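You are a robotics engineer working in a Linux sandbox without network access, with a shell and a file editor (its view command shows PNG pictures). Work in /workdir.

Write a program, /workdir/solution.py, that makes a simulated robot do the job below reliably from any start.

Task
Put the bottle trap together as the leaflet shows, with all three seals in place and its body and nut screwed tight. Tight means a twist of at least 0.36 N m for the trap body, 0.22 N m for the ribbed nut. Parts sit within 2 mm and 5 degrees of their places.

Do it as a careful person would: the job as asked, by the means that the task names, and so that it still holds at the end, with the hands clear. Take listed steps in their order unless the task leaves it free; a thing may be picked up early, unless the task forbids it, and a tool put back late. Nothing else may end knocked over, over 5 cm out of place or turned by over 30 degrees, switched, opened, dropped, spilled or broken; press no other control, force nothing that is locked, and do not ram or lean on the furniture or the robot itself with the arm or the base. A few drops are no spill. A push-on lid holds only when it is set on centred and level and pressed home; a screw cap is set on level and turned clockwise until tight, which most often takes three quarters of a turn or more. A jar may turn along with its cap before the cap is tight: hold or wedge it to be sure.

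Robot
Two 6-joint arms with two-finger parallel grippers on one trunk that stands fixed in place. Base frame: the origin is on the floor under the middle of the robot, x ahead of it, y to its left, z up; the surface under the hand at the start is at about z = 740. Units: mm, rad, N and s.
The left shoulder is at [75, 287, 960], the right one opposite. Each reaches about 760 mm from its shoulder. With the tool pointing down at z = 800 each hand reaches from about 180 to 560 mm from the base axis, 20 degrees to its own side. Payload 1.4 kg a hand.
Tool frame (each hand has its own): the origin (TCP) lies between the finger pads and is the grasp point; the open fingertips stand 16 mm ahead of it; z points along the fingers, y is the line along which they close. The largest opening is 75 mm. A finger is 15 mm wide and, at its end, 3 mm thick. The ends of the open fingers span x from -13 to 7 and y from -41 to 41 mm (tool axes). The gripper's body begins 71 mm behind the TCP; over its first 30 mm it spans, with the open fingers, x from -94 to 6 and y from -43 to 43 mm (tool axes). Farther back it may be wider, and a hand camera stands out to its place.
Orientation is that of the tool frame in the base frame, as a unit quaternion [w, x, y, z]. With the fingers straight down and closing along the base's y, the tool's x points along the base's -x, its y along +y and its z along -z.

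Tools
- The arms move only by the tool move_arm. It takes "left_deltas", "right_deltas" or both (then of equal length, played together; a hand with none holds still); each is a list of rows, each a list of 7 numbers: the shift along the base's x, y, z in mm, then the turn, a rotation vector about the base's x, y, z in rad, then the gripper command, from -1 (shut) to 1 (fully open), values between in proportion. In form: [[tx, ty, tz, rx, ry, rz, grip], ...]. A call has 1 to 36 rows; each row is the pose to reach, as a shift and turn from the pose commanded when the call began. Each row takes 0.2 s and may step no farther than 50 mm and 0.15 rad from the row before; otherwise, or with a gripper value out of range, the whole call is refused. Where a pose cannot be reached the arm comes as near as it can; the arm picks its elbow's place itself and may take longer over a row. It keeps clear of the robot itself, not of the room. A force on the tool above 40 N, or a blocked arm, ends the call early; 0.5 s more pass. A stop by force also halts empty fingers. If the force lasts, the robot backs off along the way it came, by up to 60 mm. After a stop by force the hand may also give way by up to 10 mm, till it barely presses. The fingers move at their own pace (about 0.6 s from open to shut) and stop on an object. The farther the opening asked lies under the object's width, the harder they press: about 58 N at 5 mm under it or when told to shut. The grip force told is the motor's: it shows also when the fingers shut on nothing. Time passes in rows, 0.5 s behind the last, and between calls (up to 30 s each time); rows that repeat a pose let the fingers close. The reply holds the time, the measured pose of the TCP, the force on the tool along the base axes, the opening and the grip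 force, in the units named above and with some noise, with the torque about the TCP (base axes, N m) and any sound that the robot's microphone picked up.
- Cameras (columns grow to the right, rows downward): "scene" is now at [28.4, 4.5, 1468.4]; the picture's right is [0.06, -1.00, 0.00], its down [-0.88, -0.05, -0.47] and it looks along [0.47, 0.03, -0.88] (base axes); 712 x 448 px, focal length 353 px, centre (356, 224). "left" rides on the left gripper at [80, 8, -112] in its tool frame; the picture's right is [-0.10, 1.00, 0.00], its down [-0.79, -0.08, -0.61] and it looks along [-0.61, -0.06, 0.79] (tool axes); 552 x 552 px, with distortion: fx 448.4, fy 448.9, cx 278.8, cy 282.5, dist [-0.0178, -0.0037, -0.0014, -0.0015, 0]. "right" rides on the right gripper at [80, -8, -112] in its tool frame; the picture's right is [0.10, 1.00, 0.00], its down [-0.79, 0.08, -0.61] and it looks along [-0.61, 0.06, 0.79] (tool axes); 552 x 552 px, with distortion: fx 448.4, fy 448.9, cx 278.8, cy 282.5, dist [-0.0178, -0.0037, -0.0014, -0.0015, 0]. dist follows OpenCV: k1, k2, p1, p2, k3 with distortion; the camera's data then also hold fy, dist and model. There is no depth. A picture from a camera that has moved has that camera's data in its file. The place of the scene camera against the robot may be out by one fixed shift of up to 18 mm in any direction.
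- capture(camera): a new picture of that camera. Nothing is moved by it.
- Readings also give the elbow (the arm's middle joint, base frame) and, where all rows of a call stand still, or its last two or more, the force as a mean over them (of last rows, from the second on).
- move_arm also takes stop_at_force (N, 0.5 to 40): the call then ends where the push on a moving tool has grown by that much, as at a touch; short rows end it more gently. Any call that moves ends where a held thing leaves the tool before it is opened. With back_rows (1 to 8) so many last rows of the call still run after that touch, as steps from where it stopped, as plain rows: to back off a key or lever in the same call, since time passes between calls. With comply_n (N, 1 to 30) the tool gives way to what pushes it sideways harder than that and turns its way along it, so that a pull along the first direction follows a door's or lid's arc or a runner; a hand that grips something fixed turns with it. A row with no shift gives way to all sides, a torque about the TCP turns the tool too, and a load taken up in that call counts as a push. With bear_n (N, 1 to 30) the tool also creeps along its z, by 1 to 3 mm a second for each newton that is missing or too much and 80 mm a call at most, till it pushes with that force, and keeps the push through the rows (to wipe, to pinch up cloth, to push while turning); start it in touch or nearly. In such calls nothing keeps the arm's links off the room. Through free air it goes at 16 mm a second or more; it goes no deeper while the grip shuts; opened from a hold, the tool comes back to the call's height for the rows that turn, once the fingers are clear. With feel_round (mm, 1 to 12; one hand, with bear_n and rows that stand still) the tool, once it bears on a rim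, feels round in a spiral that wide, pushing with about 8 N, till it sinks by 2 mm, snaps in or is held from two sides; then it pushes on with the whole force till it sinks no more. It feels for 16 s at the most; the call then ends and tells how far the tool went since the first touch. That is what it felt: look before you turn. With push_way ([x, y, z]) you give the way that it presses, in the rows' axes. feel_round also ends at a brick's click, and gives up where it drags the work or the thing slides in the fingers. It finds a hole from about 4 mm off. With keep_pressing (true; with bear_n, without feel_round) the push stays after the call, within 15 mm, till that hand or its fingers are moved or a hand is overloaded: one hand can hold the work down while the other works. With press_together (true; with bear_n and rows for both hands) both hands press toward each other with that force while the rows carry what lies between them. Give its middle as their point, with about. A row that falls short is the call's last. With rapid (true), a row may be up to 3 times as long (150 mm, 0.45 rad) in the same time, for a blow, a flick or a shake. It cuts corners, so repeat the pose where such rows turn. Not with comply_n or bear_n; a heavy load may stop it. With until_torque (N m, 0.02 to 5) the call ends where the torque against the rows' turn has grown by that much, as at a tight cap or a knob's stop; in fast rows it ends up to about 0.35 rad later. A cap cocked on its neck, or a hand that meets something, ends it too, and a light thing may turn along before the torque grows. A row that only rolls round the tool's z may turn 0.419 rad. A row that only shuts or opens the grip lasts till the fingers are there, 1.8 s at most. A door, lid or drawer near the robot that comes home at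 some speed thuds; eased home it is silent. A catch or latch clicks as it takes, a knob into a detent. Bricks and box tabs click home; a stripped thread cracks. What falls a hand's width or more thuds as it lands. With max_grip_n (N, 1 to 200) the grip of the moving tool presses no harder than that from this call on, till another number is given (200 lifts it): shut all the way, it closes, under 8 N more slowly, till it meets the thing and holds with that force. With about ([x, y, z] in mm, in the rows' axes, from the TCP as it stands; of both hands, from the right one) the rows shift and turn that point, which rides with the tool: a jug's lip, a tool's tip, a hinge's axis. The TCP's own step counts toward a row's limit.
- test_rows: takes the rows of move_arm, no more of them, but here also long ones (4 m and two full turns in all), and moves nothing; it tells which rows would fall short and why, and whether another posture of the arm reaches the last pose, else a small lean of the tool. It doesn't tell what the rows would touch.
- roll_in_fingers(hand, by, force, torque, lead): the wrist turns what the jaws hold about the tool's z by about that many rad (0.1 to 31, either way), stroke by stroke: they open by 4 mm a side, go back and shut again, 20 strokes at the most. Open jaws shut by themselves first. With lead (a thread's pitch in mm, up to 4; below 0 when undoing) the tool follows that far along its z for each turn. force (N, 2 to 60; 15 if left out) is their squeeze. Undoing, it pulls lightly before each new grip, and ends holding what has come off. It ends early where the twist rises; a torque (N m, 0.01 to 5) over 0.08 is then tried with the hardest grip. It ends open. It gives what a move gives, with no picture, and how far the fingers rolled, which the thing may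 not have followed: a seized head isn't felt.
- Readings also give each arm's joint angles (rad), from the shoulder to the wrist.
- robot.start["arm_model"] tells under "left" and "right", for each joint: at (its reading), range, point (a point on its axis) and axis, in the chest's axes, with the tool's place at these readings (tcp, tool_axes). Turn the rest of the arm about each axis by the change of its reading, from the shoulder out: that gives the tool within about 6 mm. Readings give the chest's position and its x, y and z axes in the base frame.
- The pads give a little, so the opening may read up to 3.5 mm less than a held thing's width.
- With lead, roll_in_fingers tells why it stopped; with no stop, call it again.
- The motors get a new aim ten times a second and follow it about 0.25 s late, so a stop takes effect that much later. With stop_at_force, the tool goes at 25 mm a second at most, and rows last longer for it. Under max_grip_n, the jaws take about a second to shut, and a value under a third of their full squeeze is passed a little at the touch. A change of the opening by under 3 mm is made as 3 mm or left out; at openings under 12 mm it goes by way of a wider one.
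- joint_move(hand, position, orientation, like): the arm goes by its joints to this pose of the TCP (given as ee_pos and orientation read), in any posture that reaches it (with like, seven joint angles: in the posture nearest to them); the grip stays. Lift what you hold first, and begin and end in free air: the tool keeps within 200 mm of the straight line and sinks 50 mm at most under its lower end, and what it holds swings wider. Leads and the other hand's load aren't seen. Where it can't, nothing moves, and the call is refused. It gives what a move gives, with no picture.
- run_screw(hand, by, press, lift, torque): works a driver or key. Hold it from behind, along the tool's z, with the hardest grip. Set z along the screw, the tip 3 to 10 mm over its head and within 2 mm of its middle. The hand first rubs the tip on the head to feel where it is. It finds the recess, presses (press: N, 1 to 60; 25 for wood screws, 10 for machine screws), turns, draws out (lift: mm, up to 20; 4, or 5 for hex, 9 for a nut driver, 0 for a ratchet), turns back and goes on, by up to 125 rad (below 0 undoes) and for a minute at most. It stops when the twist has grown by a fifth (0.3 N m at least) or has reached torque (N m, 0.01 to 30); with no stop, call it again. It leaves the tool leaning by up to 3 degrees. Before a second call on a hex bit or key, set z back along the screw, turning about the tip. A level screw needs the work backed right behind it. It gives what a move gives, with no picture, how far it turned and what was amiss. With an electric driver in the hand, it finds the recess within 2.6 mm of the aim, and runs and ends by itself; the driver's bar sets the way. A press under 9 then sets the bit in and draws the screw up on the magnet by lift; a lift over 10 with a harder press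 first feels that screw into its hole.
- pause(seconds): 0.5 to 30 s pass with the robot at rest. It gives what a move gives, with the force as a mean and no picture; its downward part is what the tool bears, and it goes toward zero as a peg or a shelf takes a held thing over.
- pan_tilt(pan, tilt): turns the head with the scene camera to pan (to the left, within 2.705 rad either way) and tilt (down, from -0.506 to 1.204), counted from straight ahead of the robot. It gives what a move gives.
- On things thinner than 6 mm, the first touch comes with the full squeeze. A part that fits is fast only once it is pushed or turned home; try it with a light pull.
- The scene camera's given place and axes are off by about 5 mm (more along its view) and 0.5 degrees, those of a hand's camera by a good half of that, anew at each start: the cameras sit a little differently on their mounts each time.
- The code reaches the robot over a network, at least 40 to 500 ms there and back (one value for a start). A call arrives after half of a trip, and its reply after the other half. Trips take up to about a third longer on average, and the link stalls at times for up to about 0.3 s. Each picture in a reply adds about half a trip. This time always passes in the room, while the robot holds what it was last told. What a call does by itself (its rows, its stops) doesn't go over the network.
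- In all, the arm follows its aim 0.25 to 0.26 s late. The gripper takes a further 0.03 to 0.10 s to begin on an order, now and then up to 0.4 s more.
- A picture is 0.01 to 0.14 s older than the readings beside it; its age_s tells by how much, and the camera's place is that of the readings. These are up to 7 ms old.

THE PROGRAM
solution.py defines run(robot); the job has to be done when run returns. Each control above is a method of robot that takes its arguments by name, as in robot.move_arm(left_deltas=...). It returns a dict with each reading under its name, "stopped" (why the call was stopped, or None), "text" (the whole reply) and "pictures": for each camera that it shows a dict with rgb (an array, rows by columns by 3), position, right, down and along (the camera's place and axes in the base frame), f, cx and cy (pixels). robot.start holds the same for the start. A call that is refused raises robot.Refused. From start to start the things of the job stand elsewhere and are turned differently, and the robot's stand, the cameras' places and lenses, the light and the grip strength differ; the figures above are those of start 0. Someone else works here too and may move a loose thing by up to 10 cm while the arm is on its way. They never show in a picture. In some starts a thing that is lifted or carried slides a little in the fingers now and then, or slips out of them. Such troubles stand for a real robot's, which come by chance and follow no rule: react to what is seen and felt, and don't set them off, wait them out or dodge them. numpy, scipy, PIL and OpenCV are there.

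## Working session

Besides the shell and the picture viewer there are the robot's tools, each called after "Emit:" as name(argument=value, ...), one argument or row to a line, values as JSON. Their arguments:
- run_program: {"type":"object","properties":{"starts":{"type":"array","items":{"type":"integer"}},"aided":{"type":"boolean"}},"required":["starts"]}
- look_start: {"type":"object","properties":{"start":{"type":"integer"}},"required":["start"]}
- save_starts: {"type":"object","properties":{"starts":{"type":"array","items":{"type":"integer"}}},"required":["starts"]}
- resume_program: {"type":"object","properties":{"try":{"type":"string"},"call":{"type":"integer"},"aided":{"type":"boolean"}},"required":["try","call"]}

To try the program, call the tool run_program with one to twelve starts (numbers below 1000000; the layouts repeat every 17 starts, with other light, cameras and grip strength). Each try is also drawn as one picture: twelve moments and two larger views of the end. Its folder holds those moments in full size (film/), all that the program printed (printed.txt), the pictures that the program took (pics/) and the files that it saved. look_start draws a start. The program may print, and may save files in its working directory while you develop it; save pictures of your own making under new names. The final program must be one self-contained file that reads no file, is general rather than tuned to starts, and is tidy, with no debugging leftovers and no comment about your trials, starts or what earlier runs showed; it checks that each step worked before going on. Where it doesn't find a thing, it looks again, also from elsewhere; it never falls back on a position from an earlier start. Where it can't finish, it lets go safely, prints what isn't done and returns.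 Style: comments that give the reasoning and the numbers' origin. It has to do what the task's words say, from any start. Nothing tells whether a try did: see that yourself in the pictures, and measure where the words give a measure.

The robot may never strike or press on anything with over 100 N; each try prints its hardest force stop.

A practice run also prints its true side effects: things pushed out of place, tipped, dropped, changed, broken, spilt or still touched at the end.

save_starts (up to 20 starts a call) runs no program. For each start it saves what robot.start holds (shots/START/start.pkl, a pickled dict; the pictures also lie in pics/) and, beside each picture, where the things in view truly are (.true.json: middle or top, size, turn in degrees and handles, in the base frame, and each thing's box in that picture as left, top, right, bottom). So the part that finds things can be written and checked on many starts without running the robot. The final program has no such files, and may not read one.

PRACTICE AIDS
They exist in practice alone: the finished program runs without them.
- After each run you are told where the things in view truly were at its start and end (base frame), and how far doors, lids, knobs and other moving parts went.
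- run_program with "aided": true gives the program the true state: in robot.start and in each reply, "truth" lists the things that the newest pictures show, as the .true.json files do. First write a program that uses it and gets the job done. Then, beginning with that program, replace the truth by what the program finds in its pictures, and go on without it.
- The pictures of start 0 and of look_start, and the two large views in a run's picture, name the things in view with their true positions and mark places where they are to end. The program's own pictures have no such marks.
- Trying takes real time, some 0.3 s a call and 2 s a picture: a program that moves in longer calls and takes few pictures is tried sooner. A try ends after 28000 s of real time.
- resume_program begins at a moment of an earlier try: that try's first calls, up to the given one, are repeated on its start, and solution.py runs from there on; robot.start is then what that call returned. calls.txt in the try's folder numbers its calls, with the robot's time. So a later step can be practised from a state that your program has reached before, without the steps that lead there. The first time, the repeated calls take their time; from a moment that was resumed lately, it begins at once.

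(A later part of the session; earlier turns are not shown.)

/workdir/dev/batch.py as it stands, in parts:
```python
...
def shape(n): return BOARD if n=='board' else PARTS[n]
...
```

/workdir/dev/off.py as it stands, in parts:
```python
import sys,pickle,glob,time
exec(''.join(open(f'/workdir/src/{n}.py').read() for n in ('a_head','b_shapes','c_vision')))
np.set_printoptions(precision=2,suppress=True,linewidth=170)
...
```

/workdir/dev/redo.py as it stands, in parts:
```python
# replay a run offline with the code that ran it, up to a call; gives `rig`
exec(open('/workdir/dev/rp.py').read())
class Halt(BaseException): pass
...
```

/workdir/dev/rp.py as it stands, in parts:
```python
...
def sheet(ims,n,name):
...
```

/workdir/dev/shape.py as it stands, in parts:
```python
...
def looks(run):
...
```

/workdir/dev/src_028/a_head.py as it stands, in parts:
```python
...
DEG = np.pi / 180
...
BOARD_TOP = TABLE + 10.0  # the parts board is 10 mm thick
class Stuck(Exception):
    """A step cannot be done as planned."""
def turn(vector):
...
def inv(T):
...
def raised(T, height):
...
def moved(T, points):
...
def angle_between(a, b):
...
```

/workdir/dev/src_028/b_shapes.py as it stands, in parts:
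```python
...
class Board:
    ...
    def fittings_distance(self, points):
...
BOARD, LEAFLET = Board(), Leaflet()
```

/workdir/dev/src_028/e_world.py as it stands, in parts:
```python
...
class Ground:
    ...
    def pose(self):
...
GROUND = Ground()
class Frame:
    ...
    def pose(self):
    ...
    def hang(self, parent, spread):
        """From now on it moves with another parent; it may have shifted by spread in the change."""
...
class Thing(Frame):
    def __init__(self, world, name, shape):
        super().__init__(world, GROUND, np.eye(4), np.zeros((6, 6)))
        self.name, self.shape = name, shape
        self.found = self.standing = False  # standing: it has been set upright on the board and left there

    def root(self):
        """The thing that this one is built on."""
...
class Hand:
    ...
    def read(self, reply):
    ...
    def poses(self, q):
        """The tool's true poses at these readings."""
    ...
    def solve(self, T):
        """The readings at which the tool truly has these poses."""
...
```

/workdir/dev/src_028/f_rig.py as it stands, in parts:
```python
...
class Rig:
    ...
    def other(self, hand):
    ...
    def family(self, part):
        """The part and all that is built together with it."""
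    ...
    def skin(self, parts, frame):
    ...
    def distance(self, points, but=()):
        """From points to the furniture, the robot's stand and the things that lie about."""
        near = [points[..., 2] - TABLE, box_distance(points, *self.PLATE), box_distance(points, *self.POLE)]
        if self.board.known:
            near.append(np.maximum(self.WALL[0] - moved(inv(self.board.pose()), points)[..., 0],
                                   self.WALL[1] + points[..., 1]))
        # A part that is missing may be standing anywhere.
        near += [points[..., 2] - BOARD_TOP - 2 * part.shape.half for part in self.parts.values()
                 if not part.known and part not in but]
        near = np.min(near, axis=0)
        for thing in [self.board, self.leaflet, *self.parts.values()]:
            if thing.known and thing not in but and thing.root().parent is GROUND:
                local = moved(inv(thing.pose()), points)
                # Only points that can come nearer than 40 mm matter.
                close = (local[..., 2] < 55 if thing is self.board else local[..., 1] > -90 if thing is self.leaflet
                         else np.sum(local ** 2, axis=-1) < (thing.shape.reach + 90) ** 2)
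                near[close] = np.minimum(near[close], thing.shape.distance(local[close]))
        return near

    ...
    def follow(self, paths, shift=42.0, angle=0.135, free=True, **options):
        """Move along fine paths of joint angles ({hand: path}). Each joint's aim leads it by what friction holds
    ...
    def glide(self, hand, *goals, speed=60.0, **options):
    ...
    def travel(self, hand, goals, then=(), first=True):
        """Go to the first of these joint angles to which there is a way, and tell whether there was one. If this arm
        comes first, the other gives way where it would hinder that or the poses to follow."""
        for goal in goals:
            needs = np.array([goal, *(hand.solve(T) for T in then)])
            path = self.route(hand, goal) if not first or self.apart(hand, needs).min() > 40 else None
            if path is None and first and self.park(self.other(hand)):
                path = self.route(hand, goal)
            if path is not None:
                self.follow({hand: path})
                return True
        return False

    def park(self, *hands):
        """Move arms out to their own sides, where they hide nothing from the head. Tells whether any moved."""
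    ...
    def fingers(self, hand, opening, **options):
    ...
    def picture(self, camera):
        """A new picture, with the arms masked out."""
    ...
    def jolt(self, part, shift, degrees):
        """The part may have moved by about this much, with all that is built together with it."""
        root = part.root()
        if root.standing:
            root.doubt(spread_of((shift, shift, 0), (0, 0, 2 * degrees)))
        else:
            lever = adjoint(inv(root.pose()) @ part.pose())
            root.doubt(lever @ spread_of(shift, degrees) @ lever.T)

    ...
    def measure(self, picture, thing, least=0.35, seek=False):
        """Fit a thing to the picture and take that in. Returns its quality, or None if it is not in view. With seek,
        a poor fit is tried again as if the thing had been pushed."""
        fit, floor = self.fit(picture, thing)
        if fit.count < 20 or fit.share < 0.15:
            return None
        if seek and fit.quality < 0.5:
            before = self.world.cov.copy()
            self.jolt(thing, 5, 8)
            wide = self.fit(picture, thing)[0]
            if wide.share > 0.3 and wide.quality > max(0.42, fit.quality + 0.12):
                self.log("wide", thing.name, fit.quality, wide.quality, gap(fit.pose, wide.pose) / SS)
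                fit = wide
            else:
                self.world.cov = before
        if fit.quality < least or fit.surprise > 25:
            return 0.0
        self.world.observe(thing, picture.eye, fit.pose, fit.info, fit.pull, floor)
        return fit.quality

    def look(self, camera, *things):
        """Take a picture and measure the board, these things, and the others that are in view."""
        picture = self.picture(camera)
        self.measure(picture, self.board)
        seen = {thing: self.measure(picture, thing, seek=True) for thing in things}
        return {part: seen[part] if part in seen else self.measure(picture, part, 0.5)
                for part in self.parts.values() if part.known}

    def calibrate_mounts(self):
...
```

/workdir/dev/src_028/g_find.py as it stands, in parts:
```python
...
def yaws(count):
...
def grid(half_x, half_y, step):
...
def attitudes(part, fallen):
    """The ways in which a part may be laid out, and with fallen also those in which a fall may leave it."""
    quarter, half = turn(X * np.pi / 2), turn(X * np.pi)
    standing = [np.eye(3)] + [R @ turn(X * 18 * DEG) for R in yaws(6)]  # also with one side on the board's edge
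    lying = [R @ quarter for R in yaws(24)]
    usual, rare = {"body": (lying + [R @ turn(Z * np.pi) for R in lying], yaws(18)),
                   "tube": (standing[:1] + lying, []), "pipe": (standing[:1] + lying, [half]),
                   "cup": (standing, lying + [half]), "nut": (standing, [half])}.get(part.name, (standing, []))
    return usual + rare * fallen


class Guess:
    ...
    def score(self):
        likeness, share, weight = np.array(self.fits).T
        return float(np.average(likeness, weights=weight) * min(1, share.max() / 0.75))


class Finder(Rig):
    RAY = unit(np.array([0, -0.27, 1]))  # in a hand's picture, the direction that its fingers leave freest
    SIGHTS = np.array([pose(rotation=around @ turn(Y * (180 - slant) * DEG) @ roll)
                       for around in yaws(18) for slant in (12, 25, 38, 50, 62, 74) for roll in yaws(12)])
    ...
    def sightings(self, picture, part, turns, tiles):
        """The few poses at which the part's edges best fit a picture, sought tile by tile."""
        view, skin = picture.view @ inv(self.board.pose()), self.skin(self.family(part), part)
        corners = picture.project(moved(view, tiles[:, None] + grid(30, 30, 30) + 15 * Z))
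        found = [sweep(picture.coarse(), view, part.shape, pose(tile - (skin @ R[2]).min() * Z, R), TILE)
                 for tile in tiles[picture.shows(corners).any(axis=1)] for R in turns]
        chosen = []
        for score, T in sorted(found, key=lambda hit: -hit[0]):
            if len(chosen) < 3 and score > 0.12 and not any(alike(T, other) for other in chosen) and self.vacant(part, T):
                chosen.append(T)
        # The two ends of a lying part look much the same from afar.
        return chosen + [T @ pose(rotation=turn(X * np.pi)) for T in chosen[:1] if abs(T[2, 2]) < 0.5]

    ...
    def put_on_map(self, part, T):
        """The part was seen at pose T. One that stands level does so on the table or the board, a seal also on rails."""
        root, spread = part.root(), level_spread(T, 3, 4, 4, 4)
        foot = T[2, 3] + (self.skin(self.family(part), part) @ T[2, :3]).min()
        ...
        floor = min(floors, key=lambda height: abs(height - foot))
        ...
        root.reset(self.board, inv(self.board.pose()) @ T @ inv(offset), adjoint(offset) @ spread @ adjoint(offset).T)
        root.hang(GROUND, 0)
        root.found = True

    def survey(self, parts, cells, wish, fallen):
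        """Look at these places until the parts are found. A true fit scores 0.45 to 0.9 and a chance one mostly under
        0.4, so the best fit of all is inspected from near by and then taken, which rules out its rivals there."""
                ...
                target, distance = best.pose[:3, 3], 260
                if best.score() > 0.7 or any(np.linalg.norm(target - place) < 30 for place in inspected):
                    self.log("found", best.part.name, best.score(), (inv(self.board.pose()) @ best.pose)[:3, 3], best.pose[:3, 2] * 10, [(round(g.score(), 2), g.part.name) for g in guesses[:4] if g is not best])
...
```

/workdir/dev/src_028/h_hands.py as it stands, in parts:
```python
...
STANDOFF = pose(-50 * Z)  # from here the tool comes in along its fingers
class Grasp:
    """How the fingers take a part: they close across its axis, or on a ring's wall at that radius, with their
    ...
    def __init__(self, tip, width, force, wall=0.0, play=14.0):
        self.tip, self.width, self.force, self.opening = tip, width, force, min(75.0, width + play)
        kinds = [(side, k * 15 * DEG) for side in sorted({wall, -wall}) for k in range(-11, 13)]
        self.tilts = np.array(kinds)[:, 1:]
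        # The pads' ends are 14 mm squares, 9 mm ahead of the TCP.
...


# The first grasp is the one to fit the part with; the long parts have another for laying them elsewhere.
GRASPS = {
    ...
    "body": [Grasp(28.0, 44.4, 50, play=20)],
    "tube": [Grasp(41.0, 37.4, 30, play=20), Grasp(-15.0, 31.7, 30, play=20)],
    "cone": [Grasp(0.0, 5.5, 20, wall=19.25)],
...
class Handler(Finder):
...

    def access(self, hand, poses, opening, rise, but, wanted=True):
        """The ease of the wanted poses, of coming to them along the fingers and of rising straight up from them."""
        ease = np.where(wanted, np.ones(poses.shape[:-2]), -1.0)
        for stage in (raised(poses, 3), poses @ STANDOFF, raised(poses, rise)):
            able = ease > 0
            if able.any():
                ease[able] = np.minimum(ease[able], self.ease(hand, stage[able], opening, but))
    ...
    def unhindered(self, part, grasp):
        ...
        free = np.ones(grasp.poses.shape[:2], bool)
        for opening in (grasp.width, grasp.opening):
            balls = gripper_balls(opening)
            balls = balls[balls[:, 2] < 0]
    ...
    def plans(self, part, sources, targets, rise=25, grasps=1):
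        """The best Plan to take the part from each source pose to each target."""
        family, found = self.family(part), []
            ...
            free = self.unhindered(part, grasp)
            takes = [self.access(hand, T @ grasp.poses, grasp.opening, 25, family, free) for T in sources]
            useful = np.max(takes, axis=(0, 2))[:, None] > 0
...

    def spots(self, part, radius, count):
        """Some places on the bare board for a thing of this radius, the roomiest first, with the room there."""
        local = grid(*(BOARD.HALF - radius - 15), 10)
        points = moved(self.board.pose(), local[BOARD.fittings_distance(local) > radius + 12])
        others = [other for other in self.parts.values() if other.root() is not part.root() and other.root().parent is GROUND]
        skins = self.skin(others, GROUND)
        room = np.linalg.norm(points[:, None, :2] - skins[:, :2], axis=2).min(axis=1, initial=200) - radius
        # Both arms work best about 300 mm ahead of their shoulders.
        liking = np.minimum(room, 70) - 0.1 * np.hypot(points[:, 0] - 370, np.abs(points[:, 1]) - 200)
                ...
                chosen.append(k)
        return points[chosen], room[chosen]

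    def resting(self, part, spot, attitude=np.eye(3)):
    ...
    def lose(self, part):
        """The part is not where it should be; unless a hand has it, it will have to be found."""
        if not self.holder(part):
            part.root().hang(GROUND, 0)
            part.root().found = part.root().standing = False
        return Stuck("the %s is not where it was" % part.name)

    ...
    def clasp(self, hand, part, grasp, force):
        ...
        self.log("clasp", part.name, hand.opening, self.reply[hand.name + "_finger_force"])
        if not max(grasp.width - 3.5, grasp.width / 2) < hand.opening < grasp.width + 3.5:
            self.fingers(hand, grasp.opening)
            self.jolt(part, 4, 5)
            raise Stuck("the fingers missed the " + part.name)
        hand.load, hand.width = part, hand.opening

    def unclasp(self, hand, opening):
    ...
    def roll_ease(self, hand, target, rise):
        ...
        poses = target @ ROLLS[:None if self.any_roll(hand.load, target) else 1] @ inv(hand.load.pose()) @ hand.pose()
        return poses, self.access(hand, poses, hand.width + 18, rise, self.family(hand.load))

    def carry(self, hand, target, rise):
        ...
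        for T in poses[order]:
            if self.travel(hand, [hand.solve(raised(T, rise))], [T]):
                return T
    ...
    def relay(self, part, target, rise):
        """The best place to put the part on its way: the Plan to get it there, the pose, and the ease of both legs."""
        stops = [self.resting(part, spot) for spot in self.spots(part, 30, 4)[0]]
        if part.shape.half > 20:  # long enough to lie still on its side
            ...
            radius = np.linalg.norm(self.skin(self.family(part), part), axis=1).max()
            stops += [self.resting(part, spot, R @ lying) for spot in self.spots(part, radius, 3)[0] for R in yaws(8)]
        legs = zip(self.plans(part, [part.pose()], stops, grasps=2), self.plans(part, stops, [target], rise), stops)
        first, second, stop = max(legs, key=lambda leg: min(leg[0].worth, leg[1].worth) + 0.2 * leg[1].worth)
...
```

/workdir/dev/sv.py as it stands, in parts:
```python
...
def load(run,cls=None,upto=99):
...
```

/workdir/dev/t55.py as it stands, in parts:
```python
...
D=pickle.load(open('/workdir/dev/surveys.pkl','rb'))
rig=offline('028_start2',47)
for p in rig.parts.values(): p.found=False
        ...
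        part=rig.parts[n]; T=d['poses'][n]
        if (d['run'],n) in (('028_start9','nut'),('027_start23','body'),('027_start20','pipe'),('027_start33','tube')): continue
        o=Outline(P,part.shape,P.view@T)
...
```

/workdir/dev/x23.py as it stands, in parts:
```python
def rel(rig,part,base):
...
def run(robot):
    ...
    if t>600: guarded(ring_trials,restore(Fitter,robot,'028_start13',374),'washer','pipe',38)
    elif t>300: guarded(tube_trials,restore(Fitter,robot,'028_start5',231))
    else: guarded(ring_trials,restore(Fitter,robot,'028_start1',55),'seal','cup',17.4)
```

View /workdir/runs/028_start4/film.png

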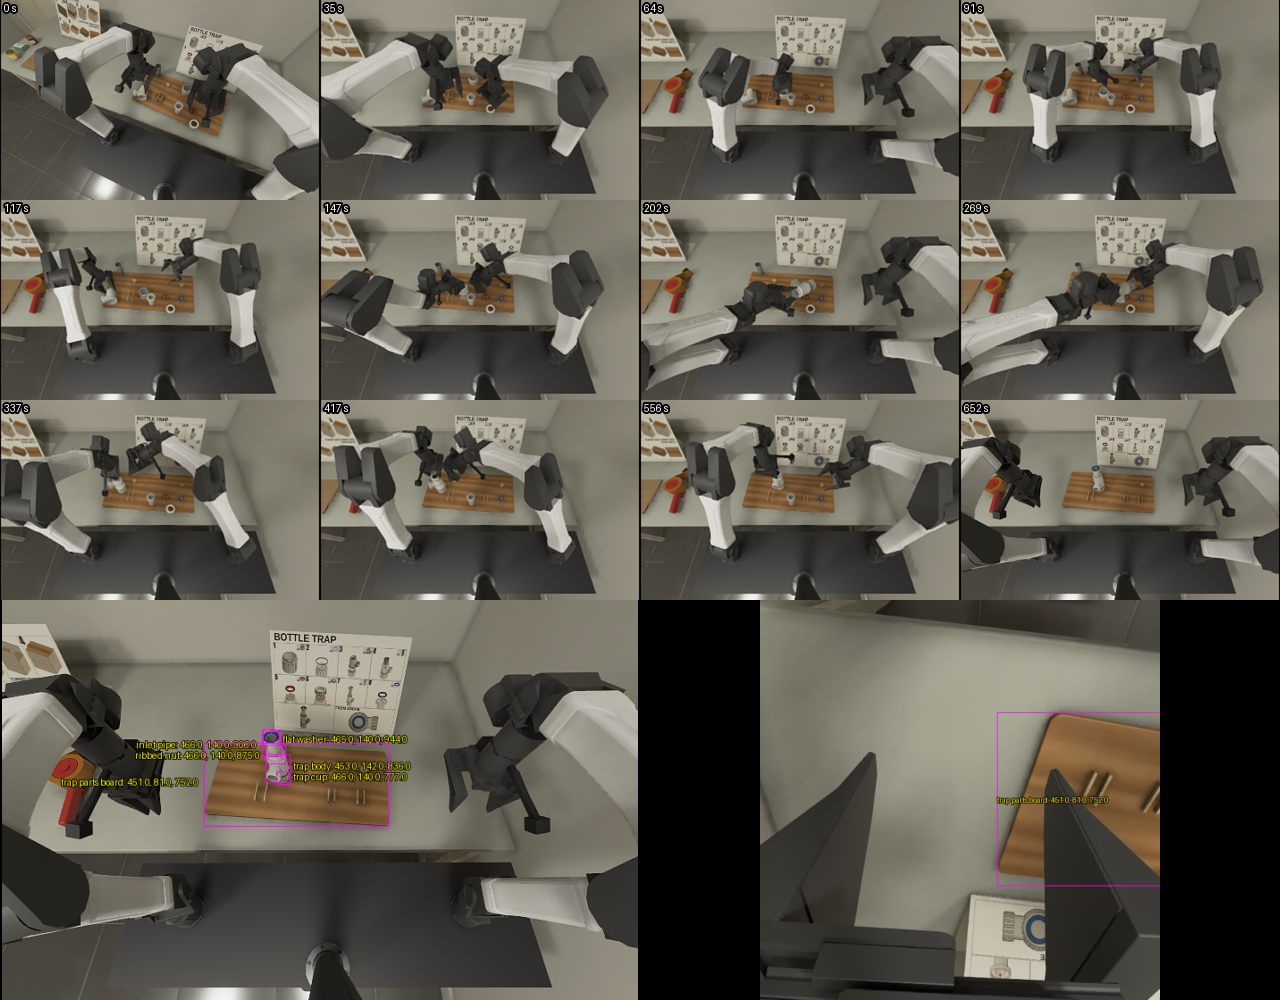

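View /workdir/pics/leaf_a.png

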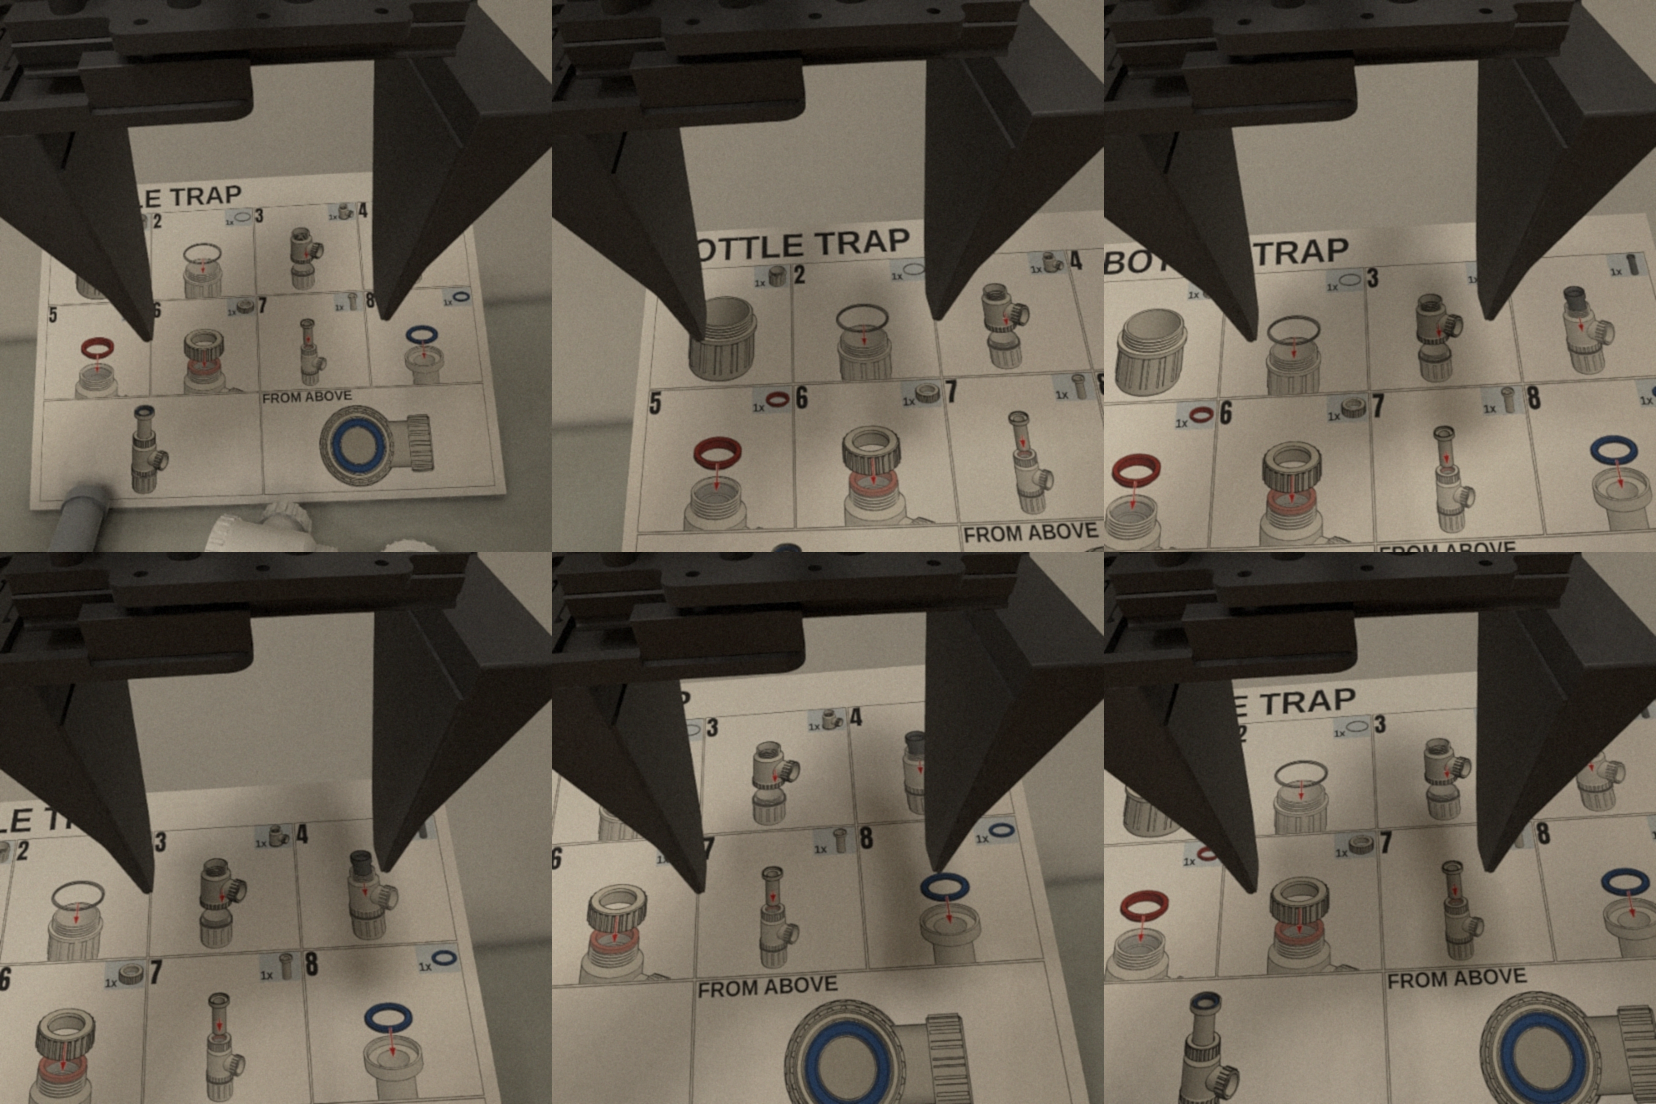

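```bash
cd /workdir; cat dev/t56.py; python - <<'E'
import pickle
d=pickle.load(open('/tmp/s2.pkl','rb')); print(type(d),len(d)); print(d[:3])
E
```

```text
exec(open('/workdir/dev/redo.py').read())
Rig.log=lambda *a:None
out=[]
class F(Fitter):
    def fit(s,picture,thing):
        f,fl=super().fit(picture,thing)
        if thing is not s.board: out.append((run,s.robot.n,thing.name,f.share,f.quality,f.likeness,np.linalg.norm((picture.eye.pose()-thing.pose())[:3,3]),thing.parent is GROUND and len(s.family(thing))==1,f.count))
        return f,fl
for run,cp,upto in [a.split(':') for a in sys.argv[2:]]:
    try: redo(run,int(cp),int(upto),F)
    except (Stuck,AssertionError) as e: print(run,e)
pickle.dump(out,open(sys.argv[1],'wb'))
<class 'list'> 1843
[('028_start13', 25, 'cup', 1.0, 0.545074451902198, 0.545074451902198, np.float64(196.79079210532007), True, 435), ('028_start13', 25, 'seal', 0.5197368421052632, 0.643886421657897, 0.643886421657897, np.float64(266.139779375996), True, 79), ('028_start13', 25, 'body', 0.4525993883792049, 0.45956523640527375, 0.38156432806658286, np.float64(373.5612165494984), True, 148)]
```

```bash
cd /workdir; python - <<'E'
import pickle,numpy as np,collections
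d=pickle.load(open('/tmp/s2.pkl','rb'))
print(collections.Counter(r[0] for r in d))
for name in 'cup seal body tube cone nut pipe washer'.split():
    for free in (True,False):
        R=[r for r in d if r[2]==name and r[7]==free and r[3]>0.6 and r[8]>=30]
        if R:
            q=np.array([r[4] for r in R]); print(name,free,len(R),np.percentile(q,[0,2,10,50]).round(2),[(r[0][4:],r[1],round(r[3],2),round(r[4],2),int(r[6])) for r in R if r[4]<0.33][:8])
E
```

```text
Counter({'028_start12': 954, '028_start13': 889})
cup True 26 [0.49 0.49 0.5  0.56] []
cup False 9 [0.41 0.41 0.43 0.51] []
seal True 4 [0.89 0.89 0.89 0.9 ] []
seal False 16 [0.7  0.72 0.78 0.91] []
body True 13 [0.41 0.41 0.42 0.56] []
body False 71 [0.49 0.5  0.51 0.59] []
tube True 18 [0.48 0.49 0.62 0.73] []
tube False 24 [0.56 0.57 0.59 0.65] []
cone True 36 [0.66 0.75 0.86 0.89] []
cone False 12 [0.63 0.64 0.71 0.83] []
nut True 54 [0.53 0.56 0.6  0.69] []
nut False 53 [0.45 0.45 0.48 0.54] []
pipe True 24 [0.58 0.59 0.62 0.66] []
pipe False 27 [0.57 0.57 0.58 0.66] []
washer True 34 [0.8  0.82 0.89 0.92] []
washer False 16 [0.66 0.69 0.76 0.88] []
```

```bash
cd /workdir; cat > dev/t57.py <<'E'
exec(open('/workdir/dev/rp.py').read())
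ims=[]
for run in ['028_start4','028_start12','028_start13','028_start2','028_start9','028_start5']:
    f=open(f'/workdir/runs/{run}/looks.pkl','rb')
    while True:
        try: L=pickle.load(f)
        except EOFError: break
        P=L['poses']
        if not all(k in P for k in ('body','tube','cone','cup')): continue
        B=P['body']; rel=lambda k:(inv(B)@P[k])[:3,3]
        if abs(rel('cup')[2]+59.5)>1 or np.hypot(*rel('cup')[:2])>3 or np.hypot(*rel('cone')[:2])<40: continue
        inside=np.hypot(*rel('tube')[:2])<5 and rel('tube')[2]<-5
        if not inside and np.hypot(*rel('tube')[:2])<40 and rel('tube')[2]<90: continue
        eye=inv(B)[:3,3]; slant=angle_between(eye-41*Z,Z)/DEG
        rgb=L['rgb'].astype(np.float32); free=np.unpackbits(L['free'])[:552*552].reshape(552,552)
        b=np.arctan2(eye[1],eye[0])+np.pi+np.linspace(-.9,.9,15)
        def shade(r,z):
            p=moved(B,np.c_[r*np.cos(b),r*np.sin(b),z+0*b]); px=(L['f']*p[:,:2]/p[:,2:]+L['centre']).round().astype(int)
            ok=(px>0).all(1)&(px<551).all(1)&(p[:,2]>0); px=px[ok]; px=px[free[px[:,1],px[:,0]]>0]
            return np.median(rgb[px[:,1],px[:,0]],axis=0) if len(px)>4 else None
        a,c=shade(16.9,33),shade(20.5,41)
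        if a is None or c is None or slant>70: continue
        print(run,L['n'],inside,'slant %.0f dist %.0f'%(slant,np.linalg.norm(eye)),'ratio %.2f'%(a[0]/c[0]),'b/r %.2f'%((a[2]/a[0])/(c[2]/c[0])),L['quality'].get('tube'))
        p=moved(B,41*Z); u,v=(L['f']*p[:2]/p[2]+L['centre']).astype(int); w=int(35*L['f']/p[2])
        im=cv2.getRectSubPix(np.clip(rgb*170/np.percentile(rgb,90),0,255).astype(np.uint8),(2*w,2*w),(float(u),float(v))); im=cv2.resize(im,(150,150)); cv2.putText(im,'%s %d'%(run[9:],L['n']),(2,12),0,.45,(255,255,0),1); ims.append(im)
sheet(ims[:60],10,'a.png')
E
python dev/t57.py
```

```text
028_start4 157 False slant 35 dist 175 ratio 0.70 b/r 0.99 None
028_start4 159 False slant 34 dist 174 ratio 0.75 b/r 1.00 None
028_start4 165 False slant 26 dist 220 ratio 0.47 b/r 0.96 0.6422726231949607
028_start4 178 False slant 35 dist 263 ratio 1.00 b/r 1.00 0.5907855977746128
028_start4 182 False slant 37 dist 248 ratio 1.00 b/r 1.00 0.6033084014669011
028_start4 185 False slant 37 dist 248 ratio 0.99 b/r 1.00 0.5970203797949284
028_start4 206 True slant 52 dist 223 ratio 0.46 b/r 1.12 0.0
028_start12 169 False slant 35 dist 175 ratio 0.67 b/r 0.95 None
028_start12 181 False slant 34 dist 176 ratio 0.68 b/r 0.98 0.6762405141623961
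028_start12 183 False slant 35 dist 176 ratio 0.64 b/r 0.99 None
028_start12 189 False slant 26 dist 222 ratio 0.50 b/r 0.97 None
028_start12 200 False slant 61 dist 277 ratio 0.41 b/r 0.99 0.7169074751795529
028_start12 201 False slant 35 dist 261 ratio 0.97 b/r 0.99 0.6083216319895488
028_start12 204 False slant 61 dist 276 ratio 0.88 b/r 1.01 0.7050336621442991
028_start12 205 False slant 38 dist 247 ratio 1.00 b/r 0.95 0.6336212252689812
028_start13 150 False slant 35 dist 173 ratio 0.71 b/r 0.99 None
028_start13 152 False slant 35 dist 173 ratio 0.71 b/r 0.99 None
028_start13 158 False slant 27 dist 219 ratio 0.34 b/r 0.90 None
028_start13 171 False slant 27 dist 275 ratio 1.02 b/r 1.00 0.6053938268296922
028_start13 176 False slant 30 dist 260 ratio 1.02 b/r 0.99 0.5845644392212576
028_start13 179 False slant 30 dist 260 ratio 1.01 b/r 1.02 0.5947323678081302
028_start13 196 True slant 40 dist 229 ratio 0.43 b/r 1.11 0.0
028_start9 143 False slant 34 dist 175 ratio 0.77 b/r 1.01 0.6681659725326885
028_start9 157 False slant 34 dist 176 ratio 0.55 b/r 0.92 0.59061620518116
028_start9 160 False slant 34 dist 175 ratio 0.59 b/r 0.91 0.5433942006211502
028_start9 166 False slant 26 dist 219 ratio 0.35 b/r 0.89 0.5796253539673604
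028_start9 168 False slant 18 dist 163 ratio 0.52 b/r 0.97 0.6582105754966662
028_start9 170 False slant 20 dist 134 ratio 0.53 b/r 0.97 0.6085768309836134
028_start9 174 False slant 17 dist 134 ratio 0.54 b/r 0.97 0.5565017518434207
028_start9 178 False slant 27 dist 280 ratio 1.04 b/r 0.98 0.5561577842987225
028_start9 182 False slant 29 dist 264 ratio 1.02 b/r 0.97 0.5020900499498206
028_start9 195 True slant 39 dist 231 ratio 0.38 b/r 1.09 0.36120237155567064
028_start5 163 False slant 35 dist 175 ratio 0.64 b/r 0.96 None
028_start5 173 False slant 36 dist 174 ratio 0.43 b/r 0.99 None
028_start5 175 False slant 34 dist 175 ratio 0.72 b/r 0.99 0.6905053450359748
028_start5 181 False slant 25 dist 218 ratio 0.45 b/r 0.96 0.6218545819702607
028_start5 192 False slant 61 dist 275 ratio 0.66 b/r 0.99 0.8252177194796768
028_start5 196 False slant 61 dist 274 ratio 0.97 b/r 0.98 0.7884192115011588
028_start5 199 False slant 61 dist 274 ratio 0.97 b/r 0.98 0.7489295568429153
028_start5 235 False slant 61 dist 276 ratio 0.62 b/r 0.99 0.8643106878198283
028_start5 242 False slant 61 dist 276 ratio 0.94 b/r 0.98 0.8119878322638913
028_start5 248 False slant 61 dist 276 ratio 1.01 b/r 1.00 0.7951487236722052
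028_start5 254 False slant 61 dist 276 ratio 0.95 b/r 0.96 0.7776169045898319
028_start5 257 False slant 61 dist 276 ratio 0.93 b/r 0.97 0.7876105651269327
028_start5 260 False slant 61 dist 276 ratio 0.94 b/r 1.00 0.7832658185947289
028_start5 282 False slant 62 dist 276 ratio 0.61 b/r 0.99 0.8829488411254508
028_start5 286 False slant 62 dist 276 ratio 0.97 b/r 0.98 0.8356328485481149
```

View /workdir/pics/a.png

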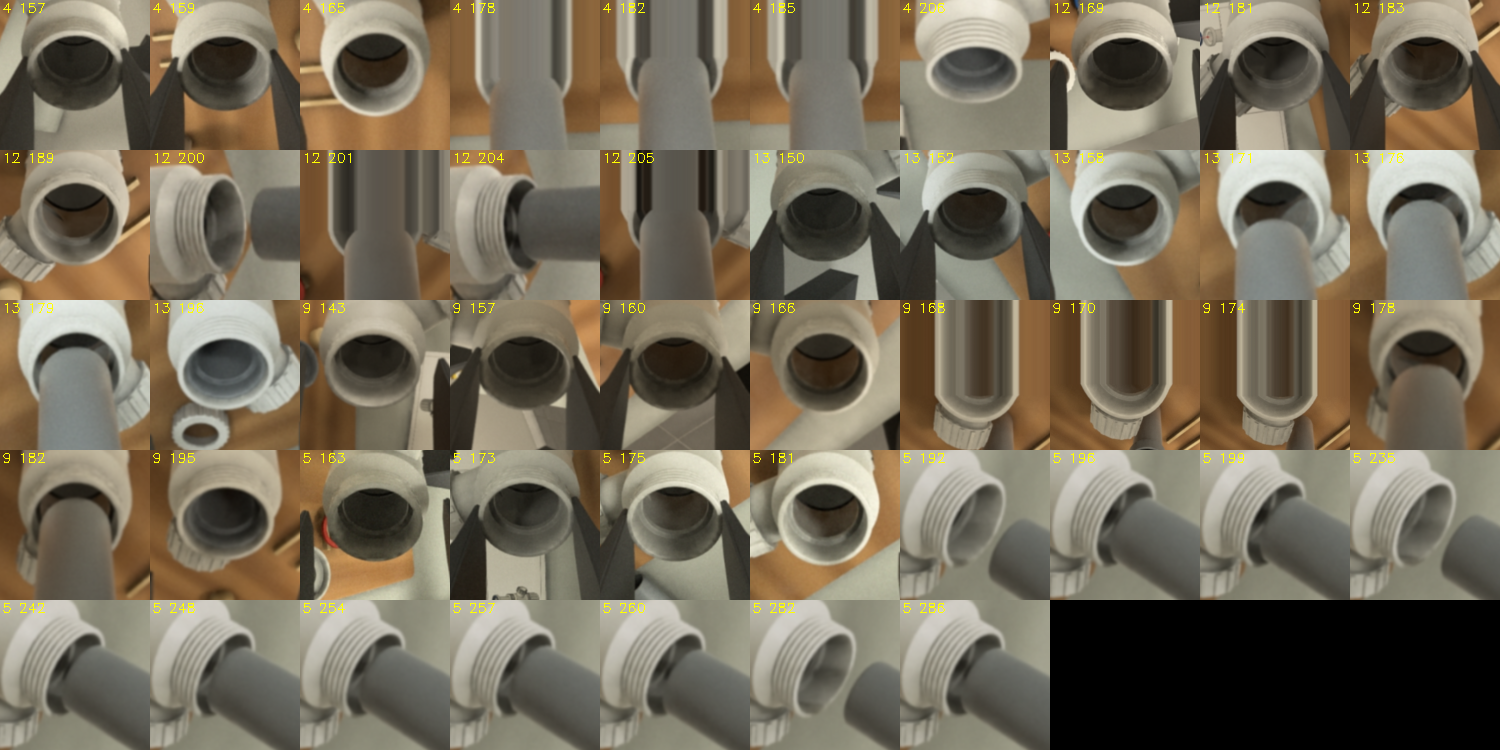

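```bash
cd /workdir; cat > /tmp/ed1.py <<'E'
import re
def sub(f,a,b,n=1):
    p='/workdir/src/'+f; s=open(p).read(); assert s.count(a)==n,(f,a,s.count(a)); open(p,'w').write(s.replace(a,b))
# world
sub('e_world.py','''        self.found = self.standing = False  # standing: it has been set upright on the board and left there
''','''        self.found = self.standing = False   # standing: it has been set upright on the board and left there
        self.misses, self.lost_at = 0, None  # pictures in a row that should have shown it; where it was last
''')
# rig
sub('f_rig.py','''        near += [points[..., 2] - BOARD_TOP - 2 * part.shape.half for part in self.parts.values()
                 if not part.known and part not in but]
''','''        near += [points[..., 2] - BOARD_TOP - np.ptp(self.skin(self.family(part), part)[:, 2])
                 for part in self.parts.values() if not part.known and part not in but]
''')
sub('f_rig.py','''                self.follow({hand: path})
                return True
        return False
''','''                self.follow({hand: path})
                return True
        return self.park(hand) and self.travel(hand, goals, then, first)  # from its own side more ways are open
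''')
sub('f_rig.py','''        fit, floor = self.fit(picture, thing)
        if fit.count < 20 or fit.share < 0.15:
''','''        if not thing.known:
            return None
        fit, floor = self.fit(picture, thing)
        if fit.count < 20 or fit.share < 0.15:
''')
sub('f_rig.py','''        if fit.quality < least or fit.surprise > 25:
''','''        if fit.quality > 0.4:  # a thing in full view never fits worse than that
            thing.misses = 0
        elif fit.quality < 0.3 and fit.share > 0.6:
            thing.misses += 1
        if fit.quality < least or fit.surprise > 25:
''')
sub('f_rig.py','''        return {part: seen[part] if part in seen else self.measure(picture, part, 0.5)
                for part in self.parts.values() if part.known}
''','''        return {part: seen[part] if part in seen else self.measure(picture, part, 0.5) for part in self.parts.values()}
''')
# find
sub('g_find.py','''    usual, rare = {"body": (lying + [R @ turn(Z * np.pi) for R in lying], yaws(18)),
''','''    propped = [R @ turn(Z * roll * DEG) for R in lying for roll in (-10, 190)]  # on the outlet, to either side
    usual, rare = {"body": (propped, yaws(18)),
''')
sub('g_find.py','''        chosen = []
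        for score, T in sorted(found, key=lambda hit: -hit[0]):
            if len(chosen) < 3 and score > 0.12''','''        chosen, most = [], 3 + len(turns) // 20  # the more ways it can lie, the more chance fits there are
        for score, T in sorted(found, key=lambda hit: -hit[0]):
            if len(chosen) < most and score > 0.12''')
sub('g_find.py','''                if best.score() > 0.7 or any(''','''                if best.sure() or any(''')
sub('g_find.py','''min(1, share.max() / 0.75))
''','''min(1, share.max() / 0.75))

    def sure(self):
        """Beyond what the leaflet's drawings and edges can feign, which takes more for a single picture."""
        return self.score() > (0.7 if len(self.fits) > 2 else 0.8)
''')
sub('g_find.py','''        root.hang(GROUND, 0)
        root.found = True
''','''        root.hang(GROUND, 0)
        root.found = True
        for member in self.family(part):
            member.misses = 0
''')
# hands
sub('h_hands.py','''        self.tip, self.width, self.force, self.opening = tip, width, force, min(75.0, width + play)
''','''        self.tip, self.width, self.force, self.opening = tip, width, force, min(75.0, width + play)
        self.span = self.width, self.opening
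''')
sub('h_hands.py','''the long parts have another for laying them elsewhere.''','''the long parts have others for laying them elsewhere.''')
sub('h_hands.py','''Grasp(-15.0, 31.7, 30, play=20)],''','''Grasp(-15.0, 31.7, 30, play=20), Grasp(-38.0, 31.7, 30, play=20)],''')
sub('h_hands.py','''    def access(self, hand, poses, opening, rise, but, wanted=True):
        """The ease of the wanted poses, of coming to them along the fingers and of rising straight up from them."""
        ease = np.where(wanted, np.ones(poses.shape[:-2]), -1.0)
        for stage in (raised(poses, 3), poses @ STANDOFF, raised(poses, rise)):
            able = ease > 0
''','''    def access(self, hand, poses, span, rise, but, wanted=True):
        """The ease of the wanted poses with the fingers at either end of their span, of coming to them along the
        fingers and of rising straight up from them."""
        ease, (shut, wide) = np.where(wanted, np.ones(poses.shape[:-2]), -1.0), span
        for stage, opening in ((raised(poses, 3), wide), (poses @ STANDOFF, wide), (raised(poses, rise), wide),
                               (raised(poses, 3), shut)):
            able = ease > 0
''')
sub('h_hands.py','''        for opening in (grasp.width, grasp.opening):
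''','''        for opening in grasp.span:
''')
sub('h_hands.py','T @ grasp.poses, grasp.opening,','T @ grasp.poses, grasp.span,',2)
sub('h_hands.py','''    def spots(self, part, radius, count):
        """Some places on the bare board for a thing of this radius, the roomiest first, with the room there."""
        local = grid(*(BOARD.HALF - radius - 15), 10)
        points = moved(self.board.pose(), local[BOARD.fittings_distance(local) > radius + 12])
        others = [other for other in self.parts.values() if other.root() is not part.root() and other.root().parent is GROUND]
        skins = self.skin(others, GROUND)
        room = np.linalg.norm(points[:, None, :2] - skins[:, :2], axis=2).min(axis=1, initial=200) - radius
''','''    def room(self, part, points):
        """From points to the other parts that lie about, seen from above."""
        others = [other for other in self.parts.values()
                  if other.root() is not part.root() and other.root().parent is GROUND]
        return np.linalg.norm(points[:, None, :2] - self.skin(others, GROUND)[:, :2], axis=2).min(axis=1, initial=200)

    def spots(self, part, radius, count):
        """Some places on the bare board for a thing of this radius, the roomiest first."""
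        local = grid(*(BOARD.HALF - radius - 15), 10)
        points = moved(self.board.pose(), local[BOARD.fittings_distance(local) > radius + 12])
        room = self.room(part, points) - radius
''')
sub('h_hands.py','''        return points[chosen], room[chosen]
''','''        if not chosen:
            raise Stuck("no room on the board for the " + part.name)
        return points[chosen]
''')
sub('h_hands.py','''            part.root().hang(GROUND, 0)
            part.root().found = part.root().standing = False
''','''            root = part.root()
            root.hang(GROUND, 0)
            root.found, root.standing, root.lost_at = False, False, part.pose()[:3, 3]
''')
sub('h_hands.py','''        if not max(grasp.width - 3.5, grasp.width / 2) < hand.opening < grasp.width + 3.5:
            self.fingers(hand, grasp.opening)
            self.jolt(part, 4, 5)
            raise Stuck("the fingers missed the " + part.name)
        hand.load, hand.width = part, hand.opening
''','''        width = hand.opening
        if not max(grasp.width - 3.5, 0.6) < width < grasp.width + 3.5:
            self.fingers(hand, grasp.opening)
            self.glide(hand, hand.pose() @ STANDOFF)
            self.jolt(part, 4, 5)
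            raise Stuck("the fingers missed the " + part.name) if width > 0.6 else self.lose(part)
        hand.load, hand.width = part, width
''')
sub('h_hands.py','''self.access(hand, poses, hand.width + 18, rise, self.family(hand.load))''','''self.access(hand, poses, (hand.width, hand.width + 18), rise, self.family(hand.load))''')
sub('h_hands.py','''[hand.solve(raised(T, rise))], [T]):''','''[hand.solve(raised(T, rise))], [T, T @ STANDOFF]):''')
sub('h_hands.py','''self.spots(part, 30, 4)[0]]''','''self.spots(part, 30, 4)]''')
sub('h_hands.py','''self.spots(part, radius, 3)[0] for''','''self.spots(part, radius, 3) for''')
sub('h_hands.py','''stops, grasps=2)''','''stops, grasps=None)''')
sub('h_hands.py','''        """The best Plan to take the part from each source pose to each target."""''','''        """The best Plan to take the part from each source pose to each target, with so many of its grasps."""''')
E
python /tmp/ed1.py; grep -n "^    def \|^def \|^class " src/i_job.py
```

```text
23:def clockwise(angles):
27:def height_over_cup(name):
31:def lowest_held(name, tip):
36:class Fitter(Handler):
37:    def __init__(self, robot):
42:    def undone(self):
46:    def pin(self, frame, reference, T, shifts, tilt):
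53:    def arc(self, hand, part, T, tool):
59:    def site_worth(self, sites):
74:    def stand_up(self):
99:    def stands(self):
110:    def watch(self, hand, target, then=()):
117:    def look_twice(self, hand, *things):
123:    def align(self, hand, base, height):
141:    def lower(self, hand, base, height):
148:    def insert(self, hand, base):
164:    def put_on(self, part):
180:    def check_seat(self, hand, part, base, height):
200:    def start_thread(self, part):
233:    def find_outlet(self, pictures):
243:    def present(self, hand):
264:    def roll_path(self, hand, T, axis, way):
269:    def regrip(self, hand, part):
278:    def wind(self, hand, part):
298:    def tighten(self, part):
321:    def take_stock(self):
333:    def advance(self):
350:    def finish(self):
```

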